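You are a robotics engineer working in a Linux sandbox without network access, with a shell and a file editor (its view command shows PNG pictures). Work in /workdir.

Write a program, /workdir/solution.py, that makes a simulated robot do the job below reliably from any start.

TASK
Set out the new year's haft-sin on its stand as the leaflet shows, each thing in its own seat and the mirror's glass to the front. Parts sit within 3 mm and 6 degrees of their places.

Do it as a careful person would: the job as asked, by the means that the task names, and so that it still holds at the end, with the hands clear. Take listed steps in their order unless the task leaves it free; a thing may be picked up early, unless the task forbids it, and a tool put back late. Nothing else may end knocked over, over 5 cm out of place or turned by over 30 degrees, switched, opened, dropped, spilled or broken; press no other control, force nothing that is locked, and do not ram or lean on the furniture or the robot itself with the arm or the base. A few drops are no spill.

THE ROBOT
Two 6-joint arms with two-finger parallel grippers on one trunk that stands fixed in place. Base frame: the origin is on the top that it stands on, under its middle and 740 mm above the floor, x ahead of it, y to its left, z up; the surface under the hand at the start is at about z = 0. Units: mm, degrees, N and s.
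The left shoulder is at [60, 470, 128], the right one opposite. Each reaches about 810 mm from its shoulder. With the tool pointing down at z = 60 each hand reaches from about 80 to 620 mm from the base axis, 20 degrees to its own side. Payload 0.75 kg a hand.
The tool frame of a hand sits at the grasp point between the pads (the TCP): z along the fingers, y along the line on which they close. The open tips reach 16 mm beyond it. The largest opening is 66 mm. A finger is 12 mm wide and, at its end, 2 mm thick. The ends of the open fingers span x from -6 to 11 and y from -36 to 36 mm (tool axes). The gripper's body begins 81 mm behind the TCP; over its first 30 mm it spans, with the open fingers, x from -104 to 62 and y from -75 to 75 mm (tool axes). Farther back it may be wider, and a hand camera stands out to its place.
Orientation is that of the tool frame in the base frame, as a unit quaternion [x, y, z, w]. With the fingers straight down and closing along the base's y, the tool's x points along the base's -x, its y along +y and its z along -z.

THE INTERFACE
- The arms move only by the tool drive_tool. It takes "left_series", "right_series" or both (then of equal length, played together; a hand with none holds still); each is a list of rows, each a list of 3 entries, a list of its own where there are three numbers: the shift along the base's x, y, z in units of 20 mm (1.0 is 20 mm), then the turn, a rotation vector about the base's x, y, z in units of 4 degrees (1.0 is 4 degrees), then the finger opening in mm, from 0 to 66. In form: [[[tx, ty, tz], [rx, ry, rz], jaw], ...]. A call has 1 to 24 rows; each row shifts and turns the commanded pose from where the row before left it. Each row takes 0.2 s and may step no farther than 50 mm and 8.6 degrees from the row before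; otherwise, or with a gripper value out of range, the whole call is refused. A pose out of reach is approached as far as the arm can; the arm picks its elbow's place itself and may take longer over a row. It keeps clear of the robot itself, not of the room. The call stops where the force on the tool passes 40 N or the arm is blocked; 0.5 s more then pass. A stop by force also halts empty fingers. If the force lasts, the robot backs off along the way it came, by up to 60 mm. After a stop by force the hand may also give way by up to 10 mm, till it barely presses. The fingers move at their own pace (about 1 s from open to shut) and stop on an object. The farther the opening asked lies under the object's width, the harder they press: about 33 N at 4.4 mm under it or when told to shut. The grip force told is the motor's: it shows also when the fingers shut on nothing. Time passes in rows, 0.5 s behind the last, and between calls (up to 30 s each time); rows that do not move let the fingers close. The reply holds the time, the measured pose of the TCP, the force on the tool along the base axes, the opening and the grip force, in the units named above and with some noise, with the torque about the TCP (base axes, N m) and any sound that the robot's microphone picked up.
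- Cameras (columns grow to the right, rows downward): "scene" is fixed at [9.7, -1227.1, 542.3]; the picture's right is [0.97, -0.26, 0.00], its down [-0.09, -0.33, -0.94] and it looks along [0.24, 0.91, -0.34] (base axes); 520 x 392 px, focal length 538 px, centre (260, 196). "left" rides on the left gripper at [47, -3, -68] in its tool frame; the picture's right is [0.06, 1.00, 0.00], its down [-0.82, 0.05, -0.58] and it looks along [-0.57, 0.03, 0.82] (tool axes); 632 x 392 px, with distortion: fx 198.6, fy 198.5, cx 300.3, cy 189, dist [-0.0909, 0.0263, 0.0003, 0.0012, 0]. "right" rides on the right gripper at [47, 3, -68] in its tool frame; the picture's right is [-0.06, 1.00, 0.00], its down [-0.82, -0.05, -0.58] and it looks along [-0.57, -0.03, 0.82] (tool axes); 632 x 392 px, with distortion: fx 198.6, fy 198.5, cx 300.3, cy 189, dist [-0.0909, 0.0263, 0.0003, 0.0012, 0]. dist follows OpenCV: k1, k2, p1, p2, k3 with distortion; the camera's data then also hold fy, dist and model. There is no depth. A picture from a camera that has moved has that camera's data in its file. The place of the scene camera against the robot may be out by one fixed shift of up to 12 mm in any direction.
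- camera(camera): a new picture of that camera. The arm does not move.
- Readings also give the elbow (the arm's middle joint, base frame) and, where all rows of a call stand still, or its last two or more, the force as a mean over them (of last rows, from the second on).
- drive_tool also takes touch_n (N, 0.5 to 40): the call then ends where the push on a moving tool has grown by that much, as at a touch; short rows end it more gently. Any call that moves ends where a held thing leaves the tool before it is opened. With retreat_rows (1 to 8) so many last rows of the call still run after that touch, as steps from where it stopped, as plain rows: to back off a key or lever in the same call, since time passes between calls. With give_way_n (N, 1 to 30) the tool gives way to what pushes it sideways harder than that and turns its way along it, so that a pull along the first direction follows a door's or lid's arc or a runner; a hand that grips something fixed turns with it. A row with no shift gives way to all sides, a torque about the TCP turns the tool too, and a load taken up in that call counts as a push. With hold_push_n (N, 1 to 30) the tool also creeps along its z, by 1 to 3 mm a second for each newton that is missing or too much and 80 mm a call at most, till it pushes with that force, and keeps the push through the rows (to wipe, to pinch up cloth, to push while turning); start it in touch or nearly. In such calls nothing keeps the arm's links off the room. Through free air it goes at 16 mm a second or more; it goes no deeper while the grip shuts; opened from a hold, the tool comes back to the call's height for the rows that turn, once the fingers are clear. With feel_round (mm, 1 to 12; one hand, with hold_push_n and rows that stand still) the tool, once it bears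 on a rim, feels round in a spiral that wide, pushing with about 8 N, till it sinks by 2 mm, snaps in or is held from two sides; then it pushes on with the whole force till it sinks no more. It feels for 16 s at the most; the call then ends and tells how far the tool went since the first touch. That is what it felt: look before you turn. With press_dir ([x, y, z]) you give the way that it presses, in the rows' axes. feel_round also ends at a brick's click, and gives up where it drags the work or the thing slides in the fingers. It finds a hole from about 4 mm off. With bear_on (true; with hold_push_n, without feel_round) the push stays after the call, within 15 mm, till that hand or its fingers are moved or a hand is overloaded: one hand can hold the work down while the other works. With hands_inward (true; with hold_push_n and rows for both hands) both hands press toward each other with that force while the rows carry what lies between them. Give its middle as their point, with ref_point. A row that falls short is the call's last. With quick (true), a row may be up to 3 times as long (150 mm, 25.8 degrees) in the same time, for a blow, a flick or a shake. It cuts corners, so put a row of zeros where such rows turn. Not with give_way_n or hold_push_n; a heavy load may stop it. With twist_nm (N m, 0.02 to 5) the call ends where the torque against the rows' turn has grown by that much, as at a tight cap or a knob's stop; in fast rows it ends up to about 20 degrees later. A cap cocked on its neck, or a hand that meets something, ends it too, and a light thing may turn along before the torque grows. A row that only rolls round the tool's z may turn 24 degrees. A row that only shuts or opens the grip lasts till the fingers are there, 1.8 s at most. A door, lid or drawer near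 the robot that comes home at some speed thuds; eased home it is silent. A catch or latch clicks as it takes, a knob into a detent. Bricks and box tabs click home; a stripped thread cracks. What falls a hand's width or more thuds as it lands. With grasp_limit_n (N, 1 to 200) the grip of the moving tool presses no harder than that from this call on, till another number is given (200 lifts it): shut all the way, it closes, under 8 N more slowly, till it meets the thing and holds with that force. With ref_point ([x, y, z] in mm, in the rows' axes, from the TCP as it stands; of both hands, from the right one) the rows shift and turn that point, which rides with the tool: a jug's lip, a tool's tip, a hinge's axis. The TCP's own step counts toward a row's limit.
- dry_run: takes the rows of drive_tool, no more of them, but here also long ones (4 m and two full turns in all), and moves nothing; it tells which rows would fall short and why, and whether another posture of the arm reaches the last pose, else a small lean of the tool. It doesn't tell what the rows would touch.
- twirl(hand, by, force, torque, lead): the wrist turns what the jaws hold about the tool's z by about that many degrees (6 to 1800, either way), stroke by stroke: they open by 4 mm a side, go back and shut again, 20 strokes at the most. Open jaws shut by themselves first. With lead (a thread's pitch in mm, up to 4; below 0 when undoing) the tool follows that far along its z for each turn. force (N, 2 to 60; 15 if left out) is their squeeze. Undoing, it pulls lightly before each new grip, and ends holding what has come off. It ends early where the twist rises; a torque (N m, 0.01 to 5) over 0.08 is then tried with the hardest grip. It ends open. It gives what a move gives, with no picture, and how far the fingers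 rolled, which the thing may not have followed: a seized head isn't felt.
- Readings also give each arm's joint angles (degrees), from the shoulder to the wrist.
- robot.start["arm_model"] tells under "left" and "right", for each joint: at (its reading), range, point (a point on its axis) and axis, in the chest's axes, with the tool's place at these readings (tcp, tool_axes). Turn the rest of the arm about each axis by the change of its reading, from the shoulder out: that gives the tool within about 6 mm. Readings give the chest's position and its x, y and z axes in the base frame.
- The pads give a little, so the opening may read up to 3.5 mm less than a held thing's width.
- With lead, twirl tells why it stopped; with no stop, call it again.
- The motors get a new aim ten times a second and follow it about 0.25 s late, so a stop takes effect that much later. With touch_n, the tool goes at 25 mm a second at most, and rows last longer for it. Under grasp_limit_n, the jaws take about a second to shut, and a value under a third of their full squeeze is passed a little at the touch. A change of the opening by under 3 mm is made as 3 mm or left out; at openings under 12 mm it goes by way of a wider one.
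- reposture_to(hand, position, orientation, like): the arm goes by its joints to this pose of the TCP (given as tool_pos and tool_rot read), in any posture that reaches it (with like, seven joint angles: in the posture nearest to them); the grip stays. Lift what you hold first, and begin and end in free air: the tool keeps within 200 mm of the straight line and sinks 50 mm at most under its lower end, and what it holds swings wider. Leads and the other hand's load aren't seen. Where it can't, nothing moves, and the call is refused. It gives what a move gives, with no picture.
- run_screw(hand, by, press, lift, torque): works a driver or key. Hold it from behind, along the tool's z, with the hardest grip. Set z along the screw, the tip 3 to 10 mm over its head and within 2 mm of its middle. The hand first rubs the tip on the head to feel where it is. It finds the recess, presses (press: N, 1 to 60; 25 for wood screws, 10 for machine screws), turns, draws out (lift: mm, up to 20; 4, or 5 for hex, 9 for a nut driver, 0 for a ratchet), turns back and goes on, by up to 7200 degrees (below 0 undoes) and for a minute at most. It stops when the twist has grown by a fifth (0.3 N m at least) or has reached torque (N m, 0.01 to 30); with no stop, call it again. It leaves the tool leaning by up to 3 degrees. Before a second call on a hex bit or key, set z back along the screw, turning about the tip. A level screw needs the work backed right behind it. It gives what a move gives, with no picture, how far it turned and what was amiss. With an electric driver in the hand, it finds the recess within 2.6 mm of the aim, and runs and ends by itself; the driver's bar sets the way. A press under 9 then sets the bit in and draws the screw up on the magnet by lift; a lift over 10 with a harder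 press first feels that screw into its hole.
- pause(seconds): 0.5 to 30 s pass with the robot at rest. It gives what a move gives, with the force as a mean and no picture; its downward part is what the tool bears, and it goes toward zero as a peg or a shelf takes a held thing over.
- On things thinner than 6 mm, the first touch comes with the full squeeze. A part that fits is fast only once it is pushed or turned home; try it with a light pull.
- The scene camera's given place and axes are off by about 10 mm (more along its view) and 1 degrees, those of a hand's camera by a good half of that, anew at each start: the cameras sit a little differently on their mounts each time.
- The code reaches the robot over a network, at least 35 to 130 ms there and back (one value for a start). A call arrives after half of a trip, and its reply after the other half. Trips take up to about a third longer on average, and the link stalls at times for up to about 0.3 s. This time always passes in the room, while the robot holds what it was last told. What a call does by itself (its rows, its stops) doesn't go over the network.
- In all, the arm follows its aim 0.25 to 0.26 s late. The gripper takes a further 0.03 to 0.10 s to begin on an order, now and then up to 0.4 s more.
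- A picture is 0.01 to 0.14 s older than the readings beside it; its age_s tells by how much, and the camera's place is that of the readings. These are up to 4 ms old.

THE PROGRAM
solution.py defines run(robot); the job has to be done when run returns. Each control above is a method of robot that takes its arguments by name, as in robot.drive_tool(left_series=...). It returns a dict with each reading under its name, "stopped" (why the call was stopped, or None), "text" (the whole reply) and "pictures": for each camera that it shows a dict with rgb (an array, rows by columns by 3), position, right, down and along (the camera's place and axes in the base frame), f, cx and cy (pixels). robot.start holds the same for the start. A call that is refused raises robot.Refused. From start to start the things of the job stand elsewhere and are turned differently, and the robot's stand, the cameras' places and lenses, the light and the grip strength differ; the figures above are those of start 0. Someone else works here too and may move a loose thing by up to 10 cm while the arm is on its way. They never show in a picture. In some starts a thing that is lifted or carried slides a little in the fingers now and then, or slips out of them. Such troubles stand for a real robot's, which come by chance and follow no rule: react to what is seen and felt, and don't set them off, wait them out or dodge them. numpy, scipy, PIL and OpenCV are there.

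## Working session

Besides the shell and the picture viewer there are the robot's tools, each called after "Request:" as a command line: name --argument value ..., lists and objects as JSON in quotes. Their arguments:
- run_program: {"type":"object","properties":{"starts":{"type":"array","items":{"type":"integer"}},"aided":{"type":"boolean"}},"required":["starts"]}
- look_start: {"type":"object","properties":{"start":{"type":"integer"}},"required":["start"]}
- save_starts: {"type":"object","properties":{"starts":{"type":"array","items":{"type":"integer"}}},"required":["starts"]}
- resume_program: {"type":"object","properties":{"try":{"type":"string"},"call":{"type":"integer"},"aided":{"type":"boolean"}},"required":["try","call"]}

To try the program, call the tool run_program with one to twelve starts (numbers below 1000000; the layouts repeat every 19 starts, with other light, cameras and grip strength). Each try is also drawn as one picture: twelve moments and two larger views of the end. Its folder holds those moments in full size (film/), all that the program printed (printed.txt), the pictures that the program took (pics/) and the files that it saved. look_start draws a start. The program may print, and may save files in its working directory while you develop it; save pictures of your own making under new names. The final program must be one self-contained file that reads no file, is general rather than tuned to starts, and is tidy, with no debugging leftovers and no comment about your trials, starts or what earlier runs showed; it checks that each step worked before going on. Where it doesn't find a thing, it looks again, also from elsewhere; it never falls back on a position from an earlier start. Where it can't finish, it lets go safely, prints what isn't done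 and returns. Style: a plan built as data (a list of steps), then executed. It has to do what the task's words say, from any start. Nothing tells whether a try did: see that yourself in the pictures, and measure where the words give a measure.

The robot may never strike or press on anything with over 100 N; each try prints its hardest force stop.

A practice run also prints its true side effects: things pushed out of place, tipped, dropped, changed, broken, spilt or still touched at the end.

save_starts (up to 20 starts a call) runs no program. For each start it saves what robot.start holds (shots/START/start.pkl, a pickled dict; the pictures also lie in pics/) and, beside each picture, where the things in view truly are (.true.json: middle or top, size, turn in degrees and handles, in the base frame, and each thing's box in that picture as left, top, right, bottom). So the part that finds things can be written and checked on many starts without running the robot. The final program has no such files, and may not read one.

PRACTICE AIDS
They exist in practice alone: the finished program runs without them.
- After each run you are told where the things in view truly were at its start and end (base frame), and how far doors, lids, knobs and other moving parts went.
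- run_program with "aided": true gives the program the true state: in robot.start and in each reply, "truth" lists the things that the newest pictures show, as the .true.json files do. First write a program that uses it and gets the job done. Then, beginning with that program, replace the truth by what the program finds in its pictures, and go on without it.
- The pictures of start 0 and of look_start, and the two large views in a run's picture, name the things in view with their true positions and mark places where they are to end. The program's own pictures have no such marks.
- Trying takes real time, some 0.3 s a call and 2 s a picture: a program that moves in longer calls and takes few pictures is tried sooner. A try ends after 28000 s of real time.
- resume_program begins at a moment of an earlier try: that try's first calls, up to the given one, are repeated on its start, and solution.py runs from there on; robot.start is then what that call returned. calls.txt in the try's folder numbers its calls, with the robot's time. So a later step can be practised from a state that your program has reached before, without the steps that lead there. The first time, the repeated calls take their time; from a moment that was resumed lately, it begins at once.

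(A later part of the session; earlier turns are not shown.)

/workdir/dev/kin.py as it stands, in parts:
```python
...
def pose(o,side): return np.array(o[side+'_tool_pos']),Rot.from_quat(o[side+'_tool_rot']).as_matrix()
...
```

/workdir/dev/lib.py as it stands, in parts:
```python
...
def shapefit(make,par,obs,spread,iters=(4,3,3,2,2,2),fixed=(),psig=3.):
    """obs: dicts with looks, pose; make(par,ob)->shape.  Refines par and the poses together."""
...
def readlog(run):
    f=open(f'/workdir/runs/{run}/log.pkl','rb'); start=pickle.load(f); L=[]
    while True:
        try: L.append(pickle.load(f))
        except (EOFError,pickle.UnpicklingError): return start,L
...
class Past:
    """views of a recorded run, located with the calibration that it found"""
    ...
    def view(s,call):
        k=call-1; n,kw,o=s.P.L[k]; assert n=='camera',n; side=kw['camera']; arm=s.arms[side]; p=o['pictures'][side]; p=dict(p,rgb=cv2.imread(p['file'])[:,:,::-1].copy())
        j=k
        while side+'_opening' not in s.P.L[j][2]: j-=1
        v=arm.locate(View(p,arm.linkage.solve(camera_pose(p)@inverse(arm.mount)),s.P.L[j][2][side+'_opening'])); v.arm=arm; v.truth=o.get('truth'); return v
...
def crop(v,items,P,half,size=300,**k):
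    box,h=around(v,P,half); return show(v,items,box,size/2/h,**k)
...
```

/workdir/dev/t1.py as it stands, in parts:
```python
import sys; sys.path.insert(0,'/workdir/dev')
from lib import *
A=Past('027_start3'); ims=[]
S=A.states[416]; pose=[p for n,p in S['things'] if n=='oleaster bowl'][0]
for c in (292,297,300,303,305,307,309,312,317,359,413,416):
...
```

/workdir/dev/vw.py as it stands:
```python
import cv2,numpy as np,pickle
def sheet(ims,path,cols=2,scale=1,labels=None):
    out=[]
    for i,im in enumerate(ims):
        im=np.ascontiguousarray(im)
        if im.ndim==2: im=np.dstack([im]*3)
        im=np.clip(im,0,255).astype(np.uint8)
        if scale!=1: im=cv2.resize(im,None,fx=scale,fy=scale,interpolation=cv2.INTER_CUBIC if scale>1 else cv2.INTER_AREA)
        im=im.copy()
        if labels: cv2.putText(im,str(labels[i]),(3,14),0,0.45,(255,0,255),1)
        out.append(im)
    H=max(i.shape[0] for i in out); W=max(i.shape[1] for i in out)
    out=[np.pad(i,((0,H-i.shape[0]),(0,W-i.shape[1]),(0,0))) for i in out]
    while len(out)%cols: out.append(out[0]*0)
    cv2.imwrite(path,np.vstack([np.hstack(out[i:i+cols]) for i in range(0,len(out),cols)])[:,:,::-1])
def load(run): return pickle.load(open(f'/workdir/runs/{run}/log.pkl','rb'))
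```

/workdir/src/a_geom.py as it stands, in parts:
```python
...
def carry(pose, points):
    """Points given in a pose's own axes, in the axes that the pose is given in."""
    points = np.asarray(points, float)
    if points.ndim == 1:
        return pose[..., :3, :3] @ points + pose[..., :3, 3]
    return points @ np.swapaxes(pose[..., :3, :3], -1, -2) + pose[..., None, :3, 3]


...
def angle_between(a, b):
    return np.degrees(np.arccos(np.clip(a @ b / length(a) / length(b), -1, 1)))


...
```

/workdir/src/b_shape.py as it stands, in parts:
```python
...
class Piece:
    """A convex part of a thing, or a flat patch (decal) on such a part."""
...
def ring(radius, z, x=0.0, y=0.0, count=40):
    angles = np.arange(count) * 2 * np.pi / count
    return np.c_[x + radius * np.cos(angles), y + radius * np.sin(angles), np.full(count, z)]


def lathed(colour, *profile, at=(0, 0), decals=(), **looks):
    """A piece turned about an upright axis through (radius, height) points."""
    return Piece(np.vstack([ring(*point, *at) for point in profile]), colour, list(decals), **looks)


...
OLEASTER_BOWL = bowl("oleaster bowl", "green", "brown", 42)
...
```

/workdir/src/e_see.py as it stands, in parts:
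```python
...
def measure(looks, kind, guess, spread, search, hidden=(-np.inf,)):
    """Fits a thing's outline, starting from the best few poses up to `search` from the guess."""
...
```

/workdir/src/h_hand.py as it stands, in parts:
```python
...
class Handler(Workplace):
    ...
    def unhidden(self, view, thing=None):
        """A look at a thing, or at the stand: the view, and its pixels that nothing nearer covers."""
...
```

View /workdir/v/a.png

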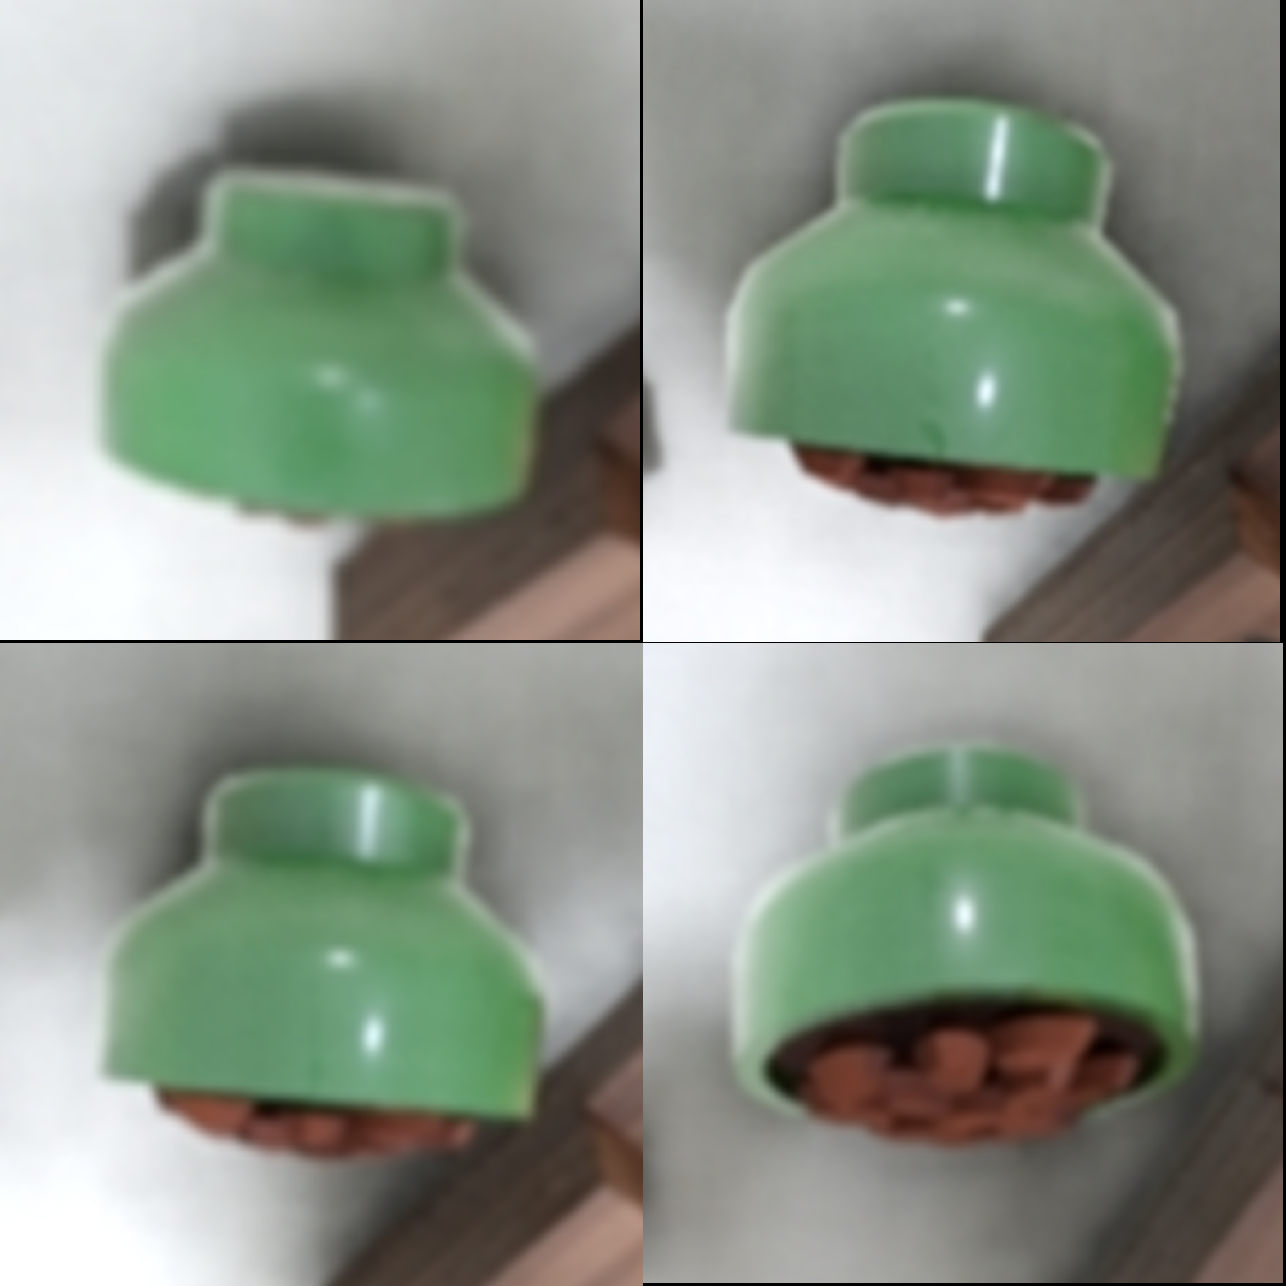

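```bash
cd /workdir; cat > dev/t2.py <<'E'
import sys; sys.path.insert(0,'/workdir/dev')
from lib import *
A=Past('027_start3'); ims=[]
S=A.states[416]; pose=[p for n,p in S['things'] if n=='oleaster bowl'][0]
def make(p,ob):
    rim=[Piece(ring(28.1,34.2),'green'),Piece(ring(24.9,34.2),'brown')]
    return [lathed('green',(p['rf'],p['z0']),(p['rf'],p['hf']),crisp=False),lathed('green',(p['rf'],p['hf']),(p['r1'],p['z1']),(28.1,p['z2']),(28.1,34.2),decals=rim)]
par=dict(rf=15.9,z0=0,hf=9.5,r1=26,z1=17,z2=22)
K=replace(OLEASTER_BOWL,shape=make(par,None)); obs=[]
for c in (292,294,297,300,303,305,307,309,312,317,319,321,407,416,418):
    v=A.view(c); looks=[(v,v.unhidden())]
    f=measure(looks,K,pose,[5,5,3,4,4,4],[6,6,3,4,4,0]); print(c,'%.2f'%f.share,f.hits,carry(f.pose,Z*20),f.pose[:3,2]); obs.append(dict(looks=looks,pose=f.pose))
par=shapefit(make,par,obs,[2,2,2,2,2,2],fixed=('z1',))
for ob in obs: ims.append(crop(ob['looks'][0][0],[(make(par,ob),ob['pose'])],(385,-203,25),45,size=300)); print('%.2f'%ob['share'],'%.0f'%angle_between(ob['pose'][:3,2],Z),'%.1f'%carry(ob['pose'],make(par,ob)[0].points)[:,2].min(),end=' | ')
sheet(ims,'v/a.png',5)
E
python dev/t2.py
```

```text
292 0.84 49 [ 386.82 -202.01   29.19] [0.69 0.38 0.62]
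294 0.74 37 [ 386.42 -203.96   29.07] [0.68 0.41 0.61]
297 0.57 56 [ 382.34 -199.34   27.59] [0.7  0.45 0.56]
300 0.64 133 [ 384.23 -202.72   28.29] [0.7  0.41 0.59]
303 0.60 118 [ 384.4  -203.19   30.52] [0.71 0.37 0.6 ]
305 0.79 99 [ 385.14 -204.38   29.06] [0.71 0.41 0.57]
307 0.88 88 [ 385.1  -203.05   28.96] [0.71 0.4  0.58]
309 0.84 62 [ 383.79 -204.04   28.96] [0.73 0.39 0.56]
312 0.57 64 [ 382.76 -199.99   28.92] [0.69 0.37 0.62]
317 0.75 85 [ 386.13 -208.24   27.3 ] [0.68 0.41 0.61]
319 0.81 51 [ 384.88 -204.15   28.95] [0.71 0.41 0.58]
321 0.70 73 [ 385.94 -204.71   29.73] [0.66 0.44 0.62]
407 0.52 89 [ 386.56 -205.12   26.9 ] [0.68 0.41 0.6 ]
416 0.72 145 [ 383.95 -203.64   28.48] [0.7 0.4 0.6]
418 0.72 165 [ 384.28 -203.58   28.78] [0.7  0.4  0.59]
share 0.71 med 0.38 rf=15.79(0.1) z0=0.60(0.2) hf=9.81(0.2) r1=25.77(0.1) z2=22.60(0.6)
0.87 52 4.6 | 0.76 52 4.7 | 0.77 57 3.3 | 0.67 54 5.2 | 0.58 53 6.7 | 0.76 56 5.9 | 0.83 54 4.5 | 0.88 56 5.1 | 0.62 52 4.7 | 0.73 53 2.9 | 0.85 55 4.6 | 0.67 52 5.4 | 0.52 53 2.3 | 0.72 54 5.3 | 0.76 54 5.5 | 
```

View /workdir/v/a.png

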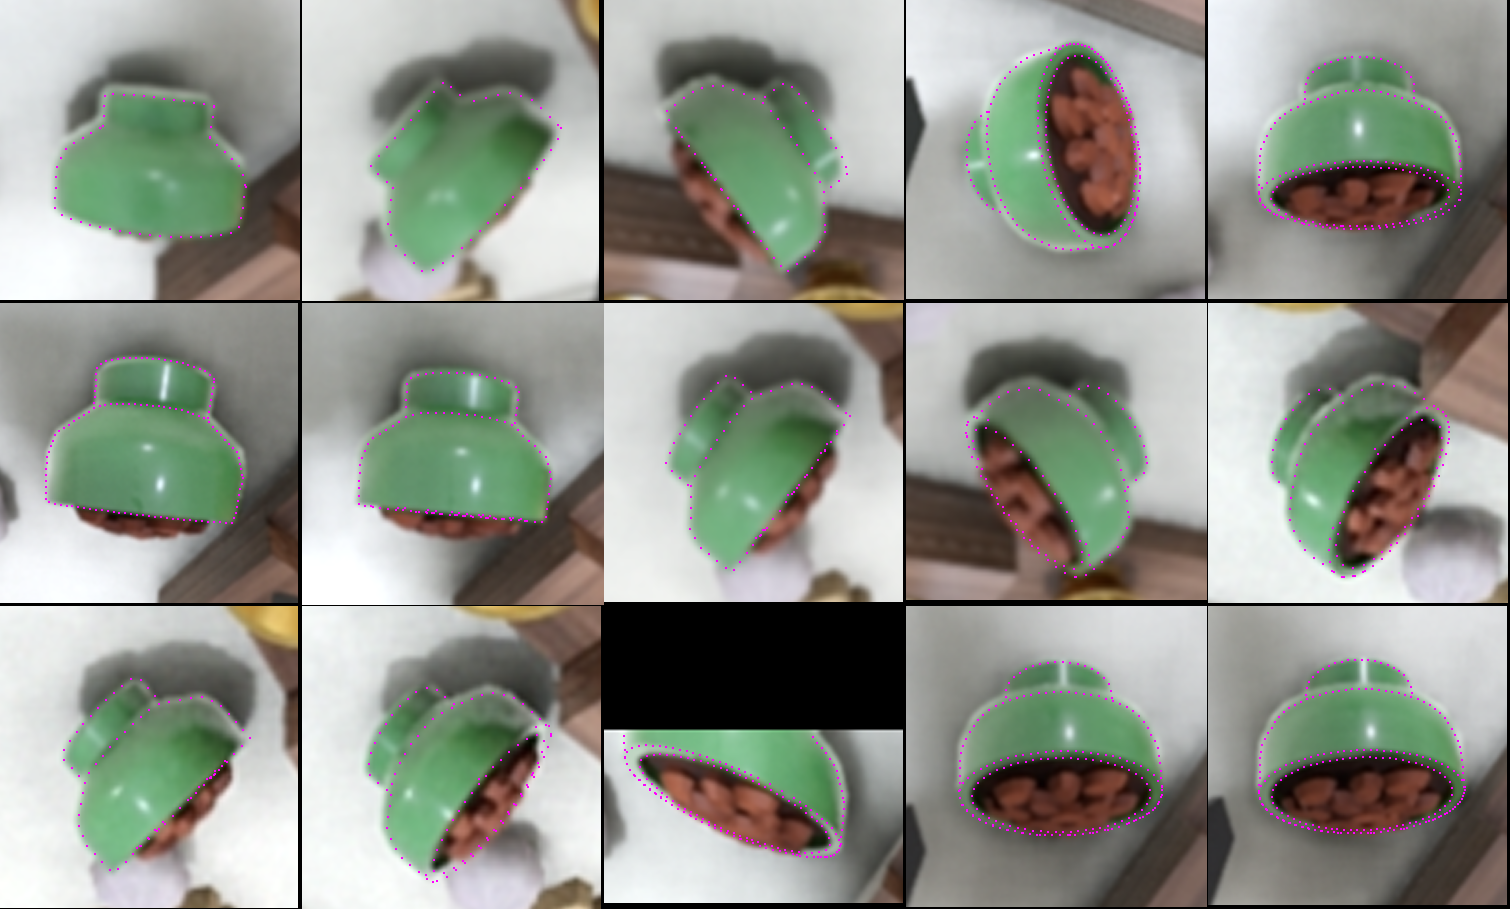

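```bash
cd /workdir; python - <<'E'
import sys; sys.path.insert(0,'dev')
from lib import *
for d in sorted(glob.glob('runs/0*')):
    try: s,L=readlog(d[5:])
    except Exception as e: continue
    grips=0
    for k,(n,kw,o) in enumerate(L):
        if 'grasp_limit_n' in kw: grips+=1; g=k
        if o.get('stopped') and 'left the tool' in o['stopped']:
            side='left' if 'left_series' in kw else 'right'
            print(d[5:],k+1,'grip#',grips,'calls after grip',k-g,'t',o['t'],'dt %.1f'%(o['t']-L[g][2]['t']),'at',L[g][2][side+'_tool_pos'],'w',L[g][2][side+'_opening'],L[g][1]['grasp_limit_n'],'->',o[side+'_tool_pos'],o['stopped'][:18],len(kw[side+'_series']),'thud' in o['text'])
    if grips: print('   ',d[5:],grips,'grips')
E
awk -F/ '$1>=358 && $1<=470' runs/027_start11/dbg.txt | grep -v ' line \| glide \| drift \| route ' | cut -c1-230 | head -60
```

```text
013_start1 481 grip# 14 calls after grip 1 t 779.3 dt 1.6 at [439.7, -107.5, 58.1] w 13.5 14 -> [440.0, -107.8, 71.9] stopped in row 3 ( 8 False
    013_start1 14 grips
013_start8 410 grip# 13 calls after grip 1 t 684.3 dt 2.2 at [448.6, -304.3, 46.5] w 55.1 20 -> [449.7, -304.0, 83.7] stopped in row 6 ( 8 False
    013_start8 13 grips
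    015_start1 15 grips
    015_start4 17 grips
    015_start8 19 grips
015_start9 86 grip# 1 calls after grip 1 t 174.5 dt 2.9 at [394.9, 167.9, 73.0] w 19.8 25 -> [396.0, 167.3, 112.7] stopped in row 9 ( 10 False
    015_start9 16 grips
    020_start1 7 grips
    020_start4 19 grips
020_start8 505 grip# 14 calls after grip 1 t 971.1 dt 3.1 at [158.1, 319.8, 37.2] w 54.5 28 -> [158.1, 321.2, 75.2] stopped in row 10  10 False
    020_start8 18 grips
    020_start9 21 grips
    024_start1 18 grips
    024_start10 17 grips
    024_start6 17 grips
    024_start8 19 grips
    025_start4 5 grips
    025_start8 5 grips
    026_start8 2 grips
    026_start9 2 grips
027_start11 369 grip# 12 calls after grip 3 t 687.3 dt 13.2 at [425.0, -333.2, 42.7] w 54.9 28 -> [365.1, -186.1, 165.8] stopped in row 21  24 True
027_start11 438 grip# 13 calls after grip 1 t 820.1 dt 2.9 at [377.3, -220.6, 44.9] w 54.6 28 -> [377.0, -218.9, 77.5] stopped in row 7 ( 10 False
027_start11 485 grip# 15 calls after grip 1 t 924.9 dt 3.1 at [139.0, 18.5, 8.3] w 34.8 22 -> [140.3, 16.1, 47.5] stopped in row 10  10 False
    027_start11 29 grips
027_start2 308 grip# 10 calls after grip 1 t 568.4 dt 3.2 at [176.9, -397.2, 35.1] w 54.7 28 -> [177.1, -398.5, 72.4] stopped in row 10  10 False
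    027_start2 23 grips
027_start3 581 grip# 14 calls after grip 1 t 1083.3 dt 2.7 at [145.2, 356.7, 43.6] w 50.8 28 -> [139.3, 363.6, 84.3] stopped in row 9 ( 10 False
    027_start3 14 grips
    027_start7 26 grips
358/654   check 0.83 197 143/144 [ 0.25 -0.49  0.47 -0.49 -0.19 -0.42] [ 0.22 -0.49  0.72 -0.74 -0.36  0.6 ] T 332,10,15 t0
358/654 STEP pudding bowl True
358/654 choose pudding bowl right 7.02 direct True lean 20.00 [333.55  81.05  15.2 ] [0. 0. 1.]
360/664   stance [0.53] [ 25.36   7.89 119.76 -16.1   38.73  52.28]
362/668   watch pudding bowl 0.99 289 0.81 [-0.29  0.45  0.15  0.09 -0.32 -0.52] [ 427.24 -333.23    5.19] T 427,-328,6 t0
362/668   stance [0.53] [ 25.53   7.92 119.67 -16.31  38.96  53.08]
364/671   watch pudding bowl 0.94 290 0.75 [-0.2   0.55  0.15  0.03  0.18 -1.63] [ 426.96 -332.66    5.34] T 427,-328,6 t0
366/674   shut 54.90 25.80
368/677   load 0.97 248 171/171 [ 0.08  0.1   0.03  0.16 -0.29 -0.06] [ 3.61  0.1  10.92] T 427,-327,42 t0
368/677   stance [6.15] [63.44 44.78 55.58 -0.47 60.57 14.08]
369/687 TROUBLE right arm: the pudding bowl has slipped out
374/695   hunt pudding bowl 110 0.42 74 0.85 0.93 35 ['35:3', '28:56', '20:65', '25:87', '30:64', '25:65', '24:89', '27:56'] [ 395.37 -152.98   60.93] [-0.  0.  1.] T 378,-212,6 t0
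376/700   hunt pudding bowl 110 0.51 128 0.83 0.87 50 ['55:10', '55:20', '47:141', '55:135', '61:0', '42:41', '39:28', '47:59'] [ 257.31 -150.56   53.82] [-0.18 -0.98  0.02] T 378,-212,6 t0
376/700 choose pudding bowl right 12.65 direct False lean 50.00 [158. -86.   0.] [0. 0. 1.]
376/700   stance [2.83] [ 35.75   2.75 132.33  67.47  44.55 -83.66]
378/706   hunt pudding bowl 110 0.34 101 0.82 0.88 45 ['44:58', '40:55', '43:87', '42:88', '48:89', '43:88', '45:88', '45:1'] [ 258.62 -158.93   37.07] [ 0.   -0.01  1.  ] T 378,-212,6 t0
378/706   watch pudding bowl 0.35 111 0.75 [-9.69 -5.84 -2.3   0.72 -0.76  0.24] [ 250.56 -139.65   51.64] T 378,-212,6 t0
378/706   hunt pudding bowl 110 0.37 108 0.83 0.88 43 ['37:56', '47:32', '49:9', '52:0', '41:20', '38:30', '38:27', '50:34'] [ 277.21 -155.04   49.43] [ 0.   -1.    0.03] T 378,-212,6 t0
378/706 TROUBLE the pudding bowl isn't where it was
380/711   hunt pudding bowl 110 0.48 52 0.86 0.92 17 ['23:20', '25:0', '22:8', '21:28', '21:58', '21:39', '17:33', '21:50'] [ 303.7  -100.97   51.42] [-0.01 -1.    0.03] T 378,-212,6 t0
382/715   hunt pudding bowl 110 0.43 74 0.66 0.74 30 ['34:19', '36:10', '28:20', '29:40', '35:13', '36:48', '32:30', '37:0'] [ 234.92 -157.73   53.76] [-0.76 -0.65 -0.  ] T 378,-212,6 t0
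384/719   hunt pudding bowl 110 0.41 76 0.69 0.74 28 ['33:30', '33:28', '36:0', '31:46', '33:27', '33:24', '34:9', '33:11'] [ 251.79 -164.41   47.82] [-0.48 -0.78  0.41] T 378,-212,6 t0
388/732   hunt pudding bowl 110 0.38 81 0.82 0.86 23 ['36:0', '32:24', '26:44', '31:34', '27:36', '27:51', '32:11', '30:34'] [ 271.6  -110.71   47.37] [-0.15  0.99  0.06] T 378,-212,6 t0
390/736   hunt pudding bowl 110 0.22 70 0.77 0.83 38 ['34:87', '40:88', '39:62', '38:56', '34:87', '40:60', '37:60', '29:55'] [274.99 -94.99  39.02] [-0.    0.01  1.  ] T 378,-212,6 t0
392/741   hunt pudding bowl 110 0.37 129 0.83 0.86 42 ['52:35', '52:12', '57:9', '59:0', '57:16', '56:15', '45:10', '49:19'] [241.83 -78.44  42.27] [-0.78 -0.28  0.56] T 378,-212,6 t0
430/805     cand pudding bowl [ 379.19 -218.12    6.3 ] 0.61 0.71 0.89 379
430/805   found pudding bowl [ 379.19 -218.12    6.3 ] 0.63
430/805 choose pudding bowl right 6.98 direct True lean 20.00 [333.55  81.05  15.2 ] [0. 0. 1.]
430/805   stance [0.46] [ 42.08   9.42 117.23 -13.54  38.19  44.64]
433/812   watch pudding bowl 0.97 280 0.80 [-0.54  0.94 -0.31 -0.23  0.21 -0.1 ] [ 378.55 -217.29    6.  ] T 378,-212,6 t0
433/812   stance [0.46] [ 42.27   9.5  117.18 -13.67  38.23  45.02]
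435/814   watch pudding bowl 0.94 293 0.75 [-0.3   0.27 -0.04  0.02  0.14 -0.28] [ 378.18 -217.01    5.95] T 378,-212,6 t0
437/817   shut 54.60 25.00
438/820 TROUBLE right arm: the pudding bowl has slipped out
443/828   hunt pudding bowl 110 0.44 134 0.85 0.89 28 ['61:63', '55:49', '62:66', '62:41', '59:32', '60:26', '65:0', '50:10'] [ 276.84 -150.39   43.16] [0.84 0.   0.54] T 377,-213,6 t0
445/832   hunt pudding bowl 110 0.41 116 0.75 0.85 53 ['48:90', '49:87', '50:89', '40:88', '45:57', '53:87', '43:62', '43:55'] [ 277.46 -157.7    37.4 ] [-0. -0.  1.] T 377,-213,6 t0
447/837   hunt pudding bowl 110 0.68 88 0.59 0.68 62 ['52:61', '54:61', '64:3', '50:54', '50:88', '48:63', '40:64', '44:63'] [ 378.77 -215.7    21.57] [-0.01 -0.01  1.  ] T 377,-213,6 t0
447/837 choose pudding bowl right 7.02 direct True lean 20.00 [333.55  81.05  15.2 ] [0. 0. 1.]
447/837   stance [0.51] [ 42.63   9.96 116.85 -14.35  38.51  47.1 ]
449/844   watch pudding bowl 0.98 285 0.80 [-1.27 -2.45  1.38 -0.92  0.56 -0.05] [ 377.39 -218.33    5.95] T 377,-213,6 t0
449/844   stance [0.47] [ 42.49   9.4  117.34 -14.29  38.55  46.96]
451/846   watch pudding bowl 0.95 288 0.74 [ 0.01  0.32 -0.   -0.03  0.12 -0.11] [ 377.35 -218.03    5.95] T 377,-213,6 t0
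453/849   shut 54.60 25.80
455/852   load 0.82 210 144/144 [-0.11  0.16 -0.01 -0.   -0.17  0.  ] [ 3.9   0.16 11.6 ] T 375,-215,42 t0
455/852   stance [5.72] [62.57 44.56 55.84  2.65 60.24  4.11]
459/864   load 0.93 238 158/158 [ 0.15  0.   -0.2  -0.01  0.13 -0.01] [ 4.05  0.16 11.41] T 331,87,45 t1
459/864   aim [2.07 2.76] up 24.26 tilt 0.50 drop 0.00
461/866   load 0.96 244 168/168 [ 0.04  0.   -0.12  0.02 -0.01  0.01] [ 4.08  0.16 11.29] T 332,86,29 t1
461/866   aim [0.21 0.62] up 8.25 tilt 0.74 drop 0.00
464/870   load 0.98 252 178/178 [ 0.03 -0.14 -0.13  0.   -0.2  -0.01] [ 4.11  0.02 11.15] T 332,85,15 t0
464/870   down 0.17 seen [-0.75 -0.26  0.47] tilt 0.23
468/875   check 0.99 281 206/207 [-0.06 -0.59  0.41 -0.02 -0.26 -0.34] [-0.07 -0.63  0.47 -0.08 -0.31 -0.33] T 332,85,15 t0
468/875 STEP blue egg True
468/875 choose blue egg left 11.29 direct False lean 40.00 [114.   2.   0.] [0. 0. 1.]
470/885   stance [1.75] [  68.52   41.81   75.1    30.52   83.19 -123.64]
```

```bash
cd /workdir; python - <<'E'
import sys; sys.path.insert(0,'dev')
from lib import *
A=Past('027_start7'); v=A.view(347); T=v.truth; T=T['things'] if isinstance(T,dict) else T
for t in T:
    if 'pudding' in t['name'] or 'candle' in t['name']: print(t)
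ims=[]
for c in (345,347,349): ims.append(crop(A.view(c),[],(340,-314,25),50,size=330))
for c in (655,657,660,662,665,670,672):
    try: ims.append(crop(A.view(c),[],(300,-187,25),50,size=330))
    except AssertionError: pass
A=Past('027_start2')
for c in (220,237): ims.append(crop(A.view(c),[],(470,-30,10),90,size=330))
A=Past('027_start3')
for c in (243,): ims.append(crop(A.view(c),[],(490,-100,10),90,size=330))
sheet(ims,'v/a.png',4)
E
awk -F/ '$1>=215 && $1<=237' runs/027_start2/dbg.txt | grep 'hunt\|dropped' | cut -c1-260;awk -F/ '$1>=235 && $1<=243' runs/027_start3/dbg.txt | grep 'hunt\|dropped' | cut -c1-260
```

```text
{'name': 'pink pudding bowl', 'centre': [340.0, -314.0, 28.0], 'size': [57.0, 57.0, 34.0], 'yaw': 132.0, 'tilt': 55, 'foot_top_z': [-13.0, 69.0]}
{'name': 'brass candlestick', 'centre': [413.0, 132.0, 67.0], 'size': [34.0, 34.0, 67.0], 'yaw': 53.0, 'tilt': 0, 'foot_top_z': [33.0, 100.0]}
{'name': 'red candle', 'centre': [413.0, 132.0, 127.0], 'size': [13.0, 13.0, 86.0], 'yaw': 151.0, 'tilt': 0, 'foot_top_z': [84.0, 170.0]}
{'name': 'brass candlestick', 'centre': [412.0, -112.0, 67.0], 'size': [34.0, 34.0, 67.0], 'yaw': -99.0, 'tilt': 0, 'foot_top_z': [33.0, 100.0]}
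{'name': 'red candle', 'centre': [411.0, -112.0, 127.0], 'size': [13.0, 13.0, 86.0], 'yaw': -90.0, 'tilt': 0, 'foot_top_z': [84.0, 170.0]}
216/398   dropped T 481,-4,4 t90
220/406   hunt candle 31 0.88 49 0.65 0.83 9 ['38:33', '39:174', '41:0', '38:153', '38:5', '39:160', '38:178', '23:27'] [478.54  -2.81   9.31] [-0.83  0.56  0.04] T 481,-4,4 t90
233/432   dropped T 453,-66,5 t90
237/440   hunt candle 18 0.74 40 0.81 0.87 6 ['28:0', '21:20', '13:18', '14:156', '12:177', '11:21', '10:154', '13:6'] [454.61 -61.73   8.23] [ 0.02  1.   -0.04] T 453,-66,5 t90
239/450   dropped T 472,-79,4 t90
243/458   hunt candle 22 0.75 39 0.77 0.89 9 ['39:0', '29:23', '29:25', '15:159', '12:10', '28:162', '18:176', '12:31'] [474.23 -77.05   7.34] [-0.5  -0.86  0.03] T 472,-79,4 t90
```

View /workdir/v/a.png

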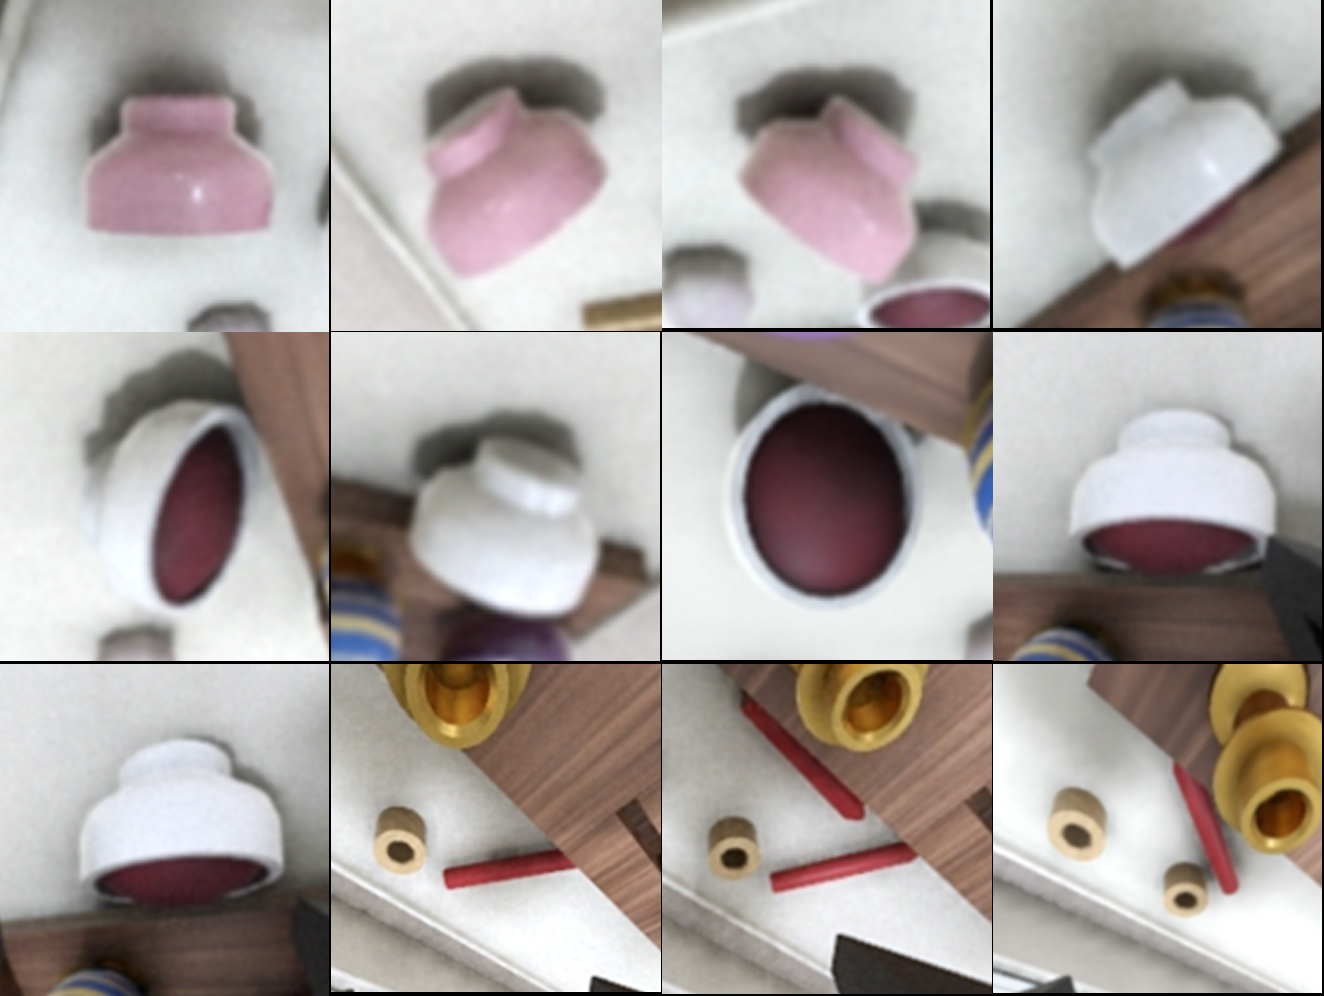

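```bash
cd /workdir; awk -F/ '$1>=665 && $1<=830' runs/027_start7/dbg.txt | grep -v ' line \| glide \| drift \| route \| hunt ' | cut -c1-200 | awk 'NR<26 || /TROUBLE|down|choose/' ; awk -F/ '$1>=889 && $1<=906' runs/027_start7/dbg.txt | grep -v ' route ' | cut -c1-200
```

```text
665/1183 STEP sumac bowl True
665/1183 choose sumac bowl right 10.97 direct False lean 50.00 [136.   2.   0.] [0. 0. 1.]
667/1194   stance [0.6] [ 63.01  13.44 113.42 -27.45  54.93  -7.92]
670/1200   watch sumac bowl 0.56 88 0.32 [-2.29  6.63  1.66  6.71  2.62 -3.61] [ 296.37 -201.96   16.22] T 300,-187,-14 t55
670/1200   stance [1.24] [ 56.91  12.43 111.57 -12.21  53.49 -24.88]
672/1204   watch sumac bowl 0.54 104 0.32 [-0.57 -0.25  0.87  0.15 -0.61 -0.4 ] [ 295.81 -202.17   17.04] T 300,-187,-14 t55
674/1208   shut 55.30 25.00
676/1211   load 0.38 67 39/43 [ 0.63  0.5  -0.61  0.38  0.14 -0.47] [ 2.83  0.5  11.56] T 298,-187,22 t55
676/1211   stance [3.31] [  62.33   28.99  101.91   60.92   56.41 -121.41]
679/1222   load 0.44 79 48/56 [-0.24  0.06 -0.22  0.02 -0.46 -0.  ] [ 2.59  0.56 11.35] T 144,-3,17 t3
679/1222   aim [0.56 8.83] up 20.08 tilt 0.84 drop 0.00
686/1230   load 0.50 87 53/56 [ 0.63 -0.77 -0.53 -0.01  0.39  0.02] [ 3.21 -0.2  10.81] T 142,1,5 t3
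686/1230   aim [-0.92  0.6 ] up 7.92 tilt 0.79 drop 0.00
689/1232   load 0.44 78 47/52 [ 0.03  0.09 -0.17  0.05 -0.02 -0.07] [ 3.24 -0.12 10.64] T 142,2,5 t2
689/1232   aim [-0.42  0.05] up 7.90 tilt 0.73 drop 0.00
692/1236   load 0.43 66 42/47 [-0.73  0.22  0.89 -0.06 -0.26  0.07] [ 2.51  0.1  11.53] T 141,2,0 t1
692/1236   down 1.97 seen [ 1.68 -1.74  1.97] tilt 1.05
694/1238   load 0.49 89 55/50 [ 0.76  0.44 -1.16  0.09 -0.1  -0.12] [ 3.27  0.54 10.36] T 141,3,10 t1
694/1238   aim [1.3  1.02] up 12.58 tilt 1.13 drop 0.00
697/1240   load 0.42 76 50/50 [-0.09 -0.59  0.42 -0.08  0.3   0.12] [ 3.18 -0.05 10.78] T 143,3,7 t2
697/1240   aim [-0.72 -0.37] up 9.45 tilt 0.51 drop 0.00
700/1243   load 0.46 82 52/52 [-0.06  0.04  0.03 -0.05 -0.08  0.05] [ 3.12 -0.   10.81] T 142,2,4 t2
700/1243   aim [-0.17  0.15] up 6.91 tilt 0.60 drop 0.00
703/1247   load 0.45 70 44/54 [-6.59  0.2   9.57  2.1  -0.5  -0.6 ] [-3.47  0.19 20.38] T 141,2,0 t1
703/1247   down 1.88 seen [ 1.75 -1.88  1.98] tilt 1.11
717/1261   down 2.15 seen [ 0.99 -2.18  2.2 ] tilt 0.59
729/1273   down 2.04 seen [ 2.47 -2.75  2.17] tilt 1.26
730/1274 TROUBLE the sumac bowl doesn't go into its seat
752/1307   down 1.10 seen [-4.2  -0.47 -2.47] tilt 54.75
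767/1324   down 4.49 seen [ 1.8  -5.27  1.69] tilt 37.50
793/1355 TROUBLE right arm: stopped in row 5 (right hand): the force on the tool passed its limit at 40 N (the readings are from after the stop); the commanded pose is now the measured one
811/1382   down 1.20 seen [1.45 0.29 1.2 ] tilt 0.67
814/1387 choose sumac bowl left 0.19 direct True lean 5.00 [258.13 124.5   15.2 ] [0. 0. 1.]
889/1518   drift 0.93 449 [-0.04  0.99  0.38 -0.   -0.15  0.03]
889/1518   check 0.84 86 53/59 [-0.06 -0.53  0.74  0.1   0.08 -0.29] [-0.31 -0.41  1.95  0.5   0.72  0.34] T 263,48,27 t0
889/1518 STEP review
891/1521   drift 1.00 342 [ 0.43  0.99 -0.07  0.1  -0.23 -0.  ]
894/1527   drift 0.88 182 [ 0.56  1.05  1.07  0.11 -0.05 -0.21]
899/1541   drift 0.99 339 [ 0.52  0.85 -0.18 -0.01  0.08 -0.05]
901/1545   drift 0.59 121 [-0.19  0.91 -0.14  0.01  0.12 -0.16]
901/1545   check 0.81 87 74/74 [ 0.99  0.32  0.88 -0.03 -0.01  0.24] [0.58 0.23 1.32 0.04 0.24 0.28] T 413,133,33 t0
901/1545   check 0.81 91 74/76 [-0.06  0.18  0.9  -0.15  0.05  0.23] [-0.05  0.13  1.09 -0.24  0.09  0.26] T 412,-111,33 t0
901/1545   check 0.82 168 159/162 [-1.42 -0.2   0.33 -0.17  0.   -0.05] [-1.41 -0.21  0.44 -0.16 -0.09  0.05] T 413,133,84 t0
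901/1545   check 0.85 145 131/131 [-0.37 -0.23 -0.05 -0.2   0.21  0.07] [-0.37 -0.24 -0.27 -0.16  0.15  0.07] T 412,-111,84 t0
901/1545   check 0.91 312 211/212 [ 0.19  0.3  -0.25  0.03 -0.15 -0.03] [ 0.2   0.31 -0.28  0.01 -0.16 -0.03] T 412,11,27 t0
901/1545   check 0.92 489 321/321 [ 0.09  0.78  0.75  0.38  0.22 -0.4 ] [ 0.17  0.76  0.79  0.45 -0.01 -0.42] T 332,-64,15 t0
901/1545   check 0.75 249 184/182 [ 0.22  0.6   0.32 -0.13  0.14  0.09] [ 0.19  0.7   0.84 -0.49 -0.35 -0.03] T 332,12,15 t0
901/1545   check 0.49 75 54/96 [ 0.05  1.58 -0.34 -0.25  0.05 -0.14] [ -1.3    2.19   1.81 -10.65   0.87  -0.39] T 336,-129,25 t16
904/1554   drift 0.82 243 [ 0.1   0.98  0.13 -0.    0.16 -0.06]
904/1554   check 0.36 57 36/120 [-1.54 -0.28 -0.18 -0.03 -0.2   0.12] [ -1.07   1.55   2.93 -14.27  -3.3   -1.02] T 336,-129,25 t16
906/1558   drift 0.96 280 [ 1.28  0.34 -1.2   0.08 -0.04  0.06]
906/1558   check 0.32 85 57/166 [-1.26 -1.28 -0.33  0.17 -0.18  0.15] [ -0.7    2.32   1.88 -12.93  -3.32  -0.72] T 336,-129,25 t16
906/1558 STRUCK blue egg
906/1558   check 0.71 24 17/23 [ 0.08  0.18  0.32 -0.06 -0.01  0.  ] [ 0.11 -0.4   1.4  -1.8  -1.14 -0.02] T 336,153,28 t1
906/1558   check 0.81 148 113/112 [ 0.32 -0.39 -0.08 -0.04 -0.21  0.12] [ 0.61 -0.6  -0.19 -0.55 -1.09 -0.35] T 263,-103,15 t0
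906/1558   check 0.89 504 349/347 [-0.88  0.07  0.61 -0.04 -0.08  0.12] [-0.88  0.08  0.64 -0.03 -0.1   0.12] T 261,-27,15 t0
906/1558   check 0.88 188 110/111 [0.21 0.38 0.45 0.1  0.04 0.06] [ 0.24  0.57  0.76  0.54 -0.17  0.27] T 263,49,15 t0
906/1558   check 0.88 224 169/177 [-1.32  0.05 -0.36 -0.16  0.11 -1.2 ] [-3.15 -0.54 -1.94 -0.51  0.82 -0.03] T 261,126,15 t0
906/1558   check 0.89 42 37/37 [-0.97 -0.27  0.62 -0.06  0.11 -0.79] [-0.69 -0.38  0.9  -0.01  1.28 -0.77] T 262,-103,27 t0
906/1558   check 0.78 114 97/99 [ 0.25 -0.99 -0.25 -0.03  0.09  0.19] [ 0.22 -1.11 -0.28 -0.28  0.25  0.27] T 263,48,27 t0
906/1558 STEP pudding bowl True
```

```bash
cd /workdir; for r in 027_start11 027_start2 027_start7 026_start8 026_start9; do echo == $r; sed -n '/STEP garlic/,/STEP review/p' runs/$r/dbg.txt | grep 'STEP\| aim \| down \| base \| check \| load ' | cut -c1-190 | awk '/STEP/ {print; next} {a[NR]=$0} /down/ {print a[NR-3]; print a[NR-2]; print a[NR-1]; print} /check/ {print}' ; done | cut -c1-170
```

```text
== 027_start11
768/1447 STEP garlic True
783/1478   aim [-0.21  0.19] up 9.15 tilt 1.31 drop 8.34
785/1480   load 0.93 55 45/46 [-0.12 -0.    0.23  0.03 -0.03 -0.06] [4.5  0.16 9.3 ] T 264,-104,36 t0
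785/1480   base 0.94 180 [ 0.39 -0.13 -0.36  0.06 -0.04 -0.03]
785/1480   down 0.66 seen [ 0.73 -0.65  0.76] tilt 0.38
789/1485   check 1.00 58 49/49 [ 0.3   0.36  0.06  0.07 -0.02 -0.62] [ 0.22  0.36  0.01  1.41 -1.41 -0.64] T 263,-104,27 t0
789/1485 STEP apple True
806/1522   aim [-0.   -0.31] up 7.00 tilt 1.04 drop 2.97
808/1524   load 0.83 106 69/71 [ 0.   -0.02 -0.05 -0.09 -0.02  0.01] [2.59 0.05 9.29] T 264,47,28 t2
808/1524   base 0.86 162 [-0.17 -0.02  0.1   0.08  0.06 -0.11]
808/1524   down 0.32 seen [0.42 0.14 0.36] tilt 0.40
812/1529   check 0.91 101 64/68 [ 1.61 -0.75  0.4   0.4   0.39  0.45] [ 1.16 -0.39  1.25  1.42  2.34  0.1 ] T 265,47,27 t0
812/1529 STEP review
== 027_start2
584/1067 STEP garlic True
599/1100   aim [-0.16  0.36] up 8.71 tilt 1.35 drop 10.27
601/1102   load 0.90 37 23/23 [-0.29 -0.    0.46 -0.06  0.06  0.15] [3.89 0.23 7.63] T 262,-106,35 t1
601/1102   base 0.96 188 [0.55 0.12 0.03 0.07 0.02 0.01]
601/1102   down -1.59 seen [-0.58  1.   -1.88] tilt 0.47
605/1108   check 1.00 54 39/38 [ 0.63 -0.8  -0.25 -0.03 -0.03 38.9 ] [ 0.75 -0.8  -0.66  0.86 -0.06 39.07] T 262,-106,27 t0
605/1108 STEP apple True
631/1153   aim [-0.17  0.46] up 7.24 tilt 1.03 drop 1.03
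633/1155   load 0.80 83 53/54 [-0.12  0.03  0.38 -0.07 -0.01  0.02] [ 2.35 -0.35 11.28] T 261,49,27 t1
633/1155   base 0.89 137 [ 0.19 -0.88  0.03  0.01  0.03 -0.13]
633/1155   down -0.39 seen [-0.36  0.14 -0.87] tilt 0.18
637/1160   check 0.81 78 51/54 [-0.3   1.59  0.34  0.2   0.24 -0.02] [-0.62  1.94  2.69  0.01  0.66  0.03] T 261,50,27 t0
637/1160 STEP review
== 027_start7
843/1438 STEP garlic True
858/1470   aim [0.34 0.17] up 7.84 tilt 1.10 drop 6.98
860/1472   load 1.00 44 29/26 [-0.25  0.02  0.45 -0.    0.17  0.01] [ 4.37  0.21 10.9 ] T 262,-103,33 t1
860/1472   base 0.89 187 [ 0.38 -0.16 -0.24 -0.02  0.04  0.  ]
860/1472   down 0.24 seen [-0.14  0.47  0.12] tilt 0.24
864/1476   check 1.00 56 43/42 [-0.26 -0.14 -0.05  0.    0.03 -0.18] [-0.25 -0.18 -0.01 -0.05  0.41 -0.07] T 262,-103,27 t0
864/1476 STEP apple True
883/1511   aim [0.37 0.18] up 9.11 tilt 1.39 drop 0.52
885/1514   load 0.90 103 63/64 [-0.   -0.    0.51  0.01  0.38  0.01] [ 5.04  0.18 11.93] T 263,49,26 t1
885/1514   base 0.92 165 [ 0.   -0.07  0.19  0.    0.02 -0.03]
885/1514   down 0.43 seen [-0.02 -0.41 -0.21] tilt 0.45
889/1518   check 0.84 86 53/59 [-0.06 -0.53  0.74  0.1   0.08 -0.29] [-0.31 -0.41  1.95  0.5   0.72  0.34] T 263,48,27 t0
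889/1518 STEP review
== 026_start8
78/118 STEP garlic
104/180   load 0.92 68 37/37 [ 0.01 -0.04  0.06 -0.01 -0.07 -0.01] [-1.4  -0.04 13.53] T 293,10,35 t3
104/180   aim [-0.02 -0.47] up 11.06 tilt 1.03 drop 0.00
106/182   load 0.95 70 44/46 [ 0.01  0.01 -0.03  0.01 -0.04  0.03] [-1.39 -0.04 13.5 ] T 293,9,22 t4
106/182   down -1.59 seen [ 0.67  0.34 -1.59] tilt 0.09
131/244 STEP apple
174/338   load 0.78 87 72/74 [ 0.02  0.01 -0.02  0.01  0.04  0.  ] [ 1.87 -0.33 11.05] T 295,84,30 t2
174/338   aim [-0.13  0.48] up 8.61 tilt 0.91 drop 0.00
176/340   load 0.77 86 73/76 [ 0.09  0.06 -0.17 -0.05  0.15 -0.01] [ 1.95 -0.27 10.88] T 294,86,23 t1
176/340   down 0.89 seen [-0.18  0.02  0.97] tilt 0.40
199/394 STEP red egg
216/443 STEP candlestick
== 026_start9
78/123 STEP garlic
93/173   load 0.94 68 29/31 [ 0.02  0.03 -0.05 -0.01 -0.01  0.  ] [ 0.98  0.11 10.52] T 294,-41,36 t1
93/173   aim [-0.24  0.02] up 10.94 tilt 1.31 drop 0.00
95/175   load 0.92 65 32/32 [ 0.01 -0.07 -0.06  0.01  0.02 -0.  ] [ 0.99  0.05 10.46] T 293,-41,24 t0
95/175   down -1.18 seen [ 1.18  0.11 -1.35] tilt 0.39
117/228 STEP apple
156/314   load 0.73 90 76/78 [ 0.08  0.   -0.17  0.08  0.16  0.01] [4.74 0.25 9.93] T 295,34,32 t2
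156/314   aim [0.25 0.14] up 11.63 tilt 1.01 drop 0.00
158/316   load 0.73 90 75/76 [-0.22 -0.08  0.35  0.01  0.02 -0.01] [ 4.53  0.17 10.28] T 294,34,23 t0
158/316   down 1.15 seen [ 1.7  -1.33  0.99] tilt 0.61
168/327   load 0.73 90 75/76 [ 0.02  0.04 -0.04 -0.01 -0.15 -0.01] [4.74 0.23 9.89] T 294,34,30 t2
168/327   aim [0.37 0.47] up 8.72 tilt 1.16 drop 0.00
171/331   load 0.71 87 72/77 [-0.28  0.04  0.44 -0.06  0.    0.  ] [ 4.46  0.27 10.33] T 294,36,23 t1
171/331   down 1.41 seen [0.54 0.17 0.93] tilt 0.14
194/384 STEP red egg
217/444 STEP candlestick
```

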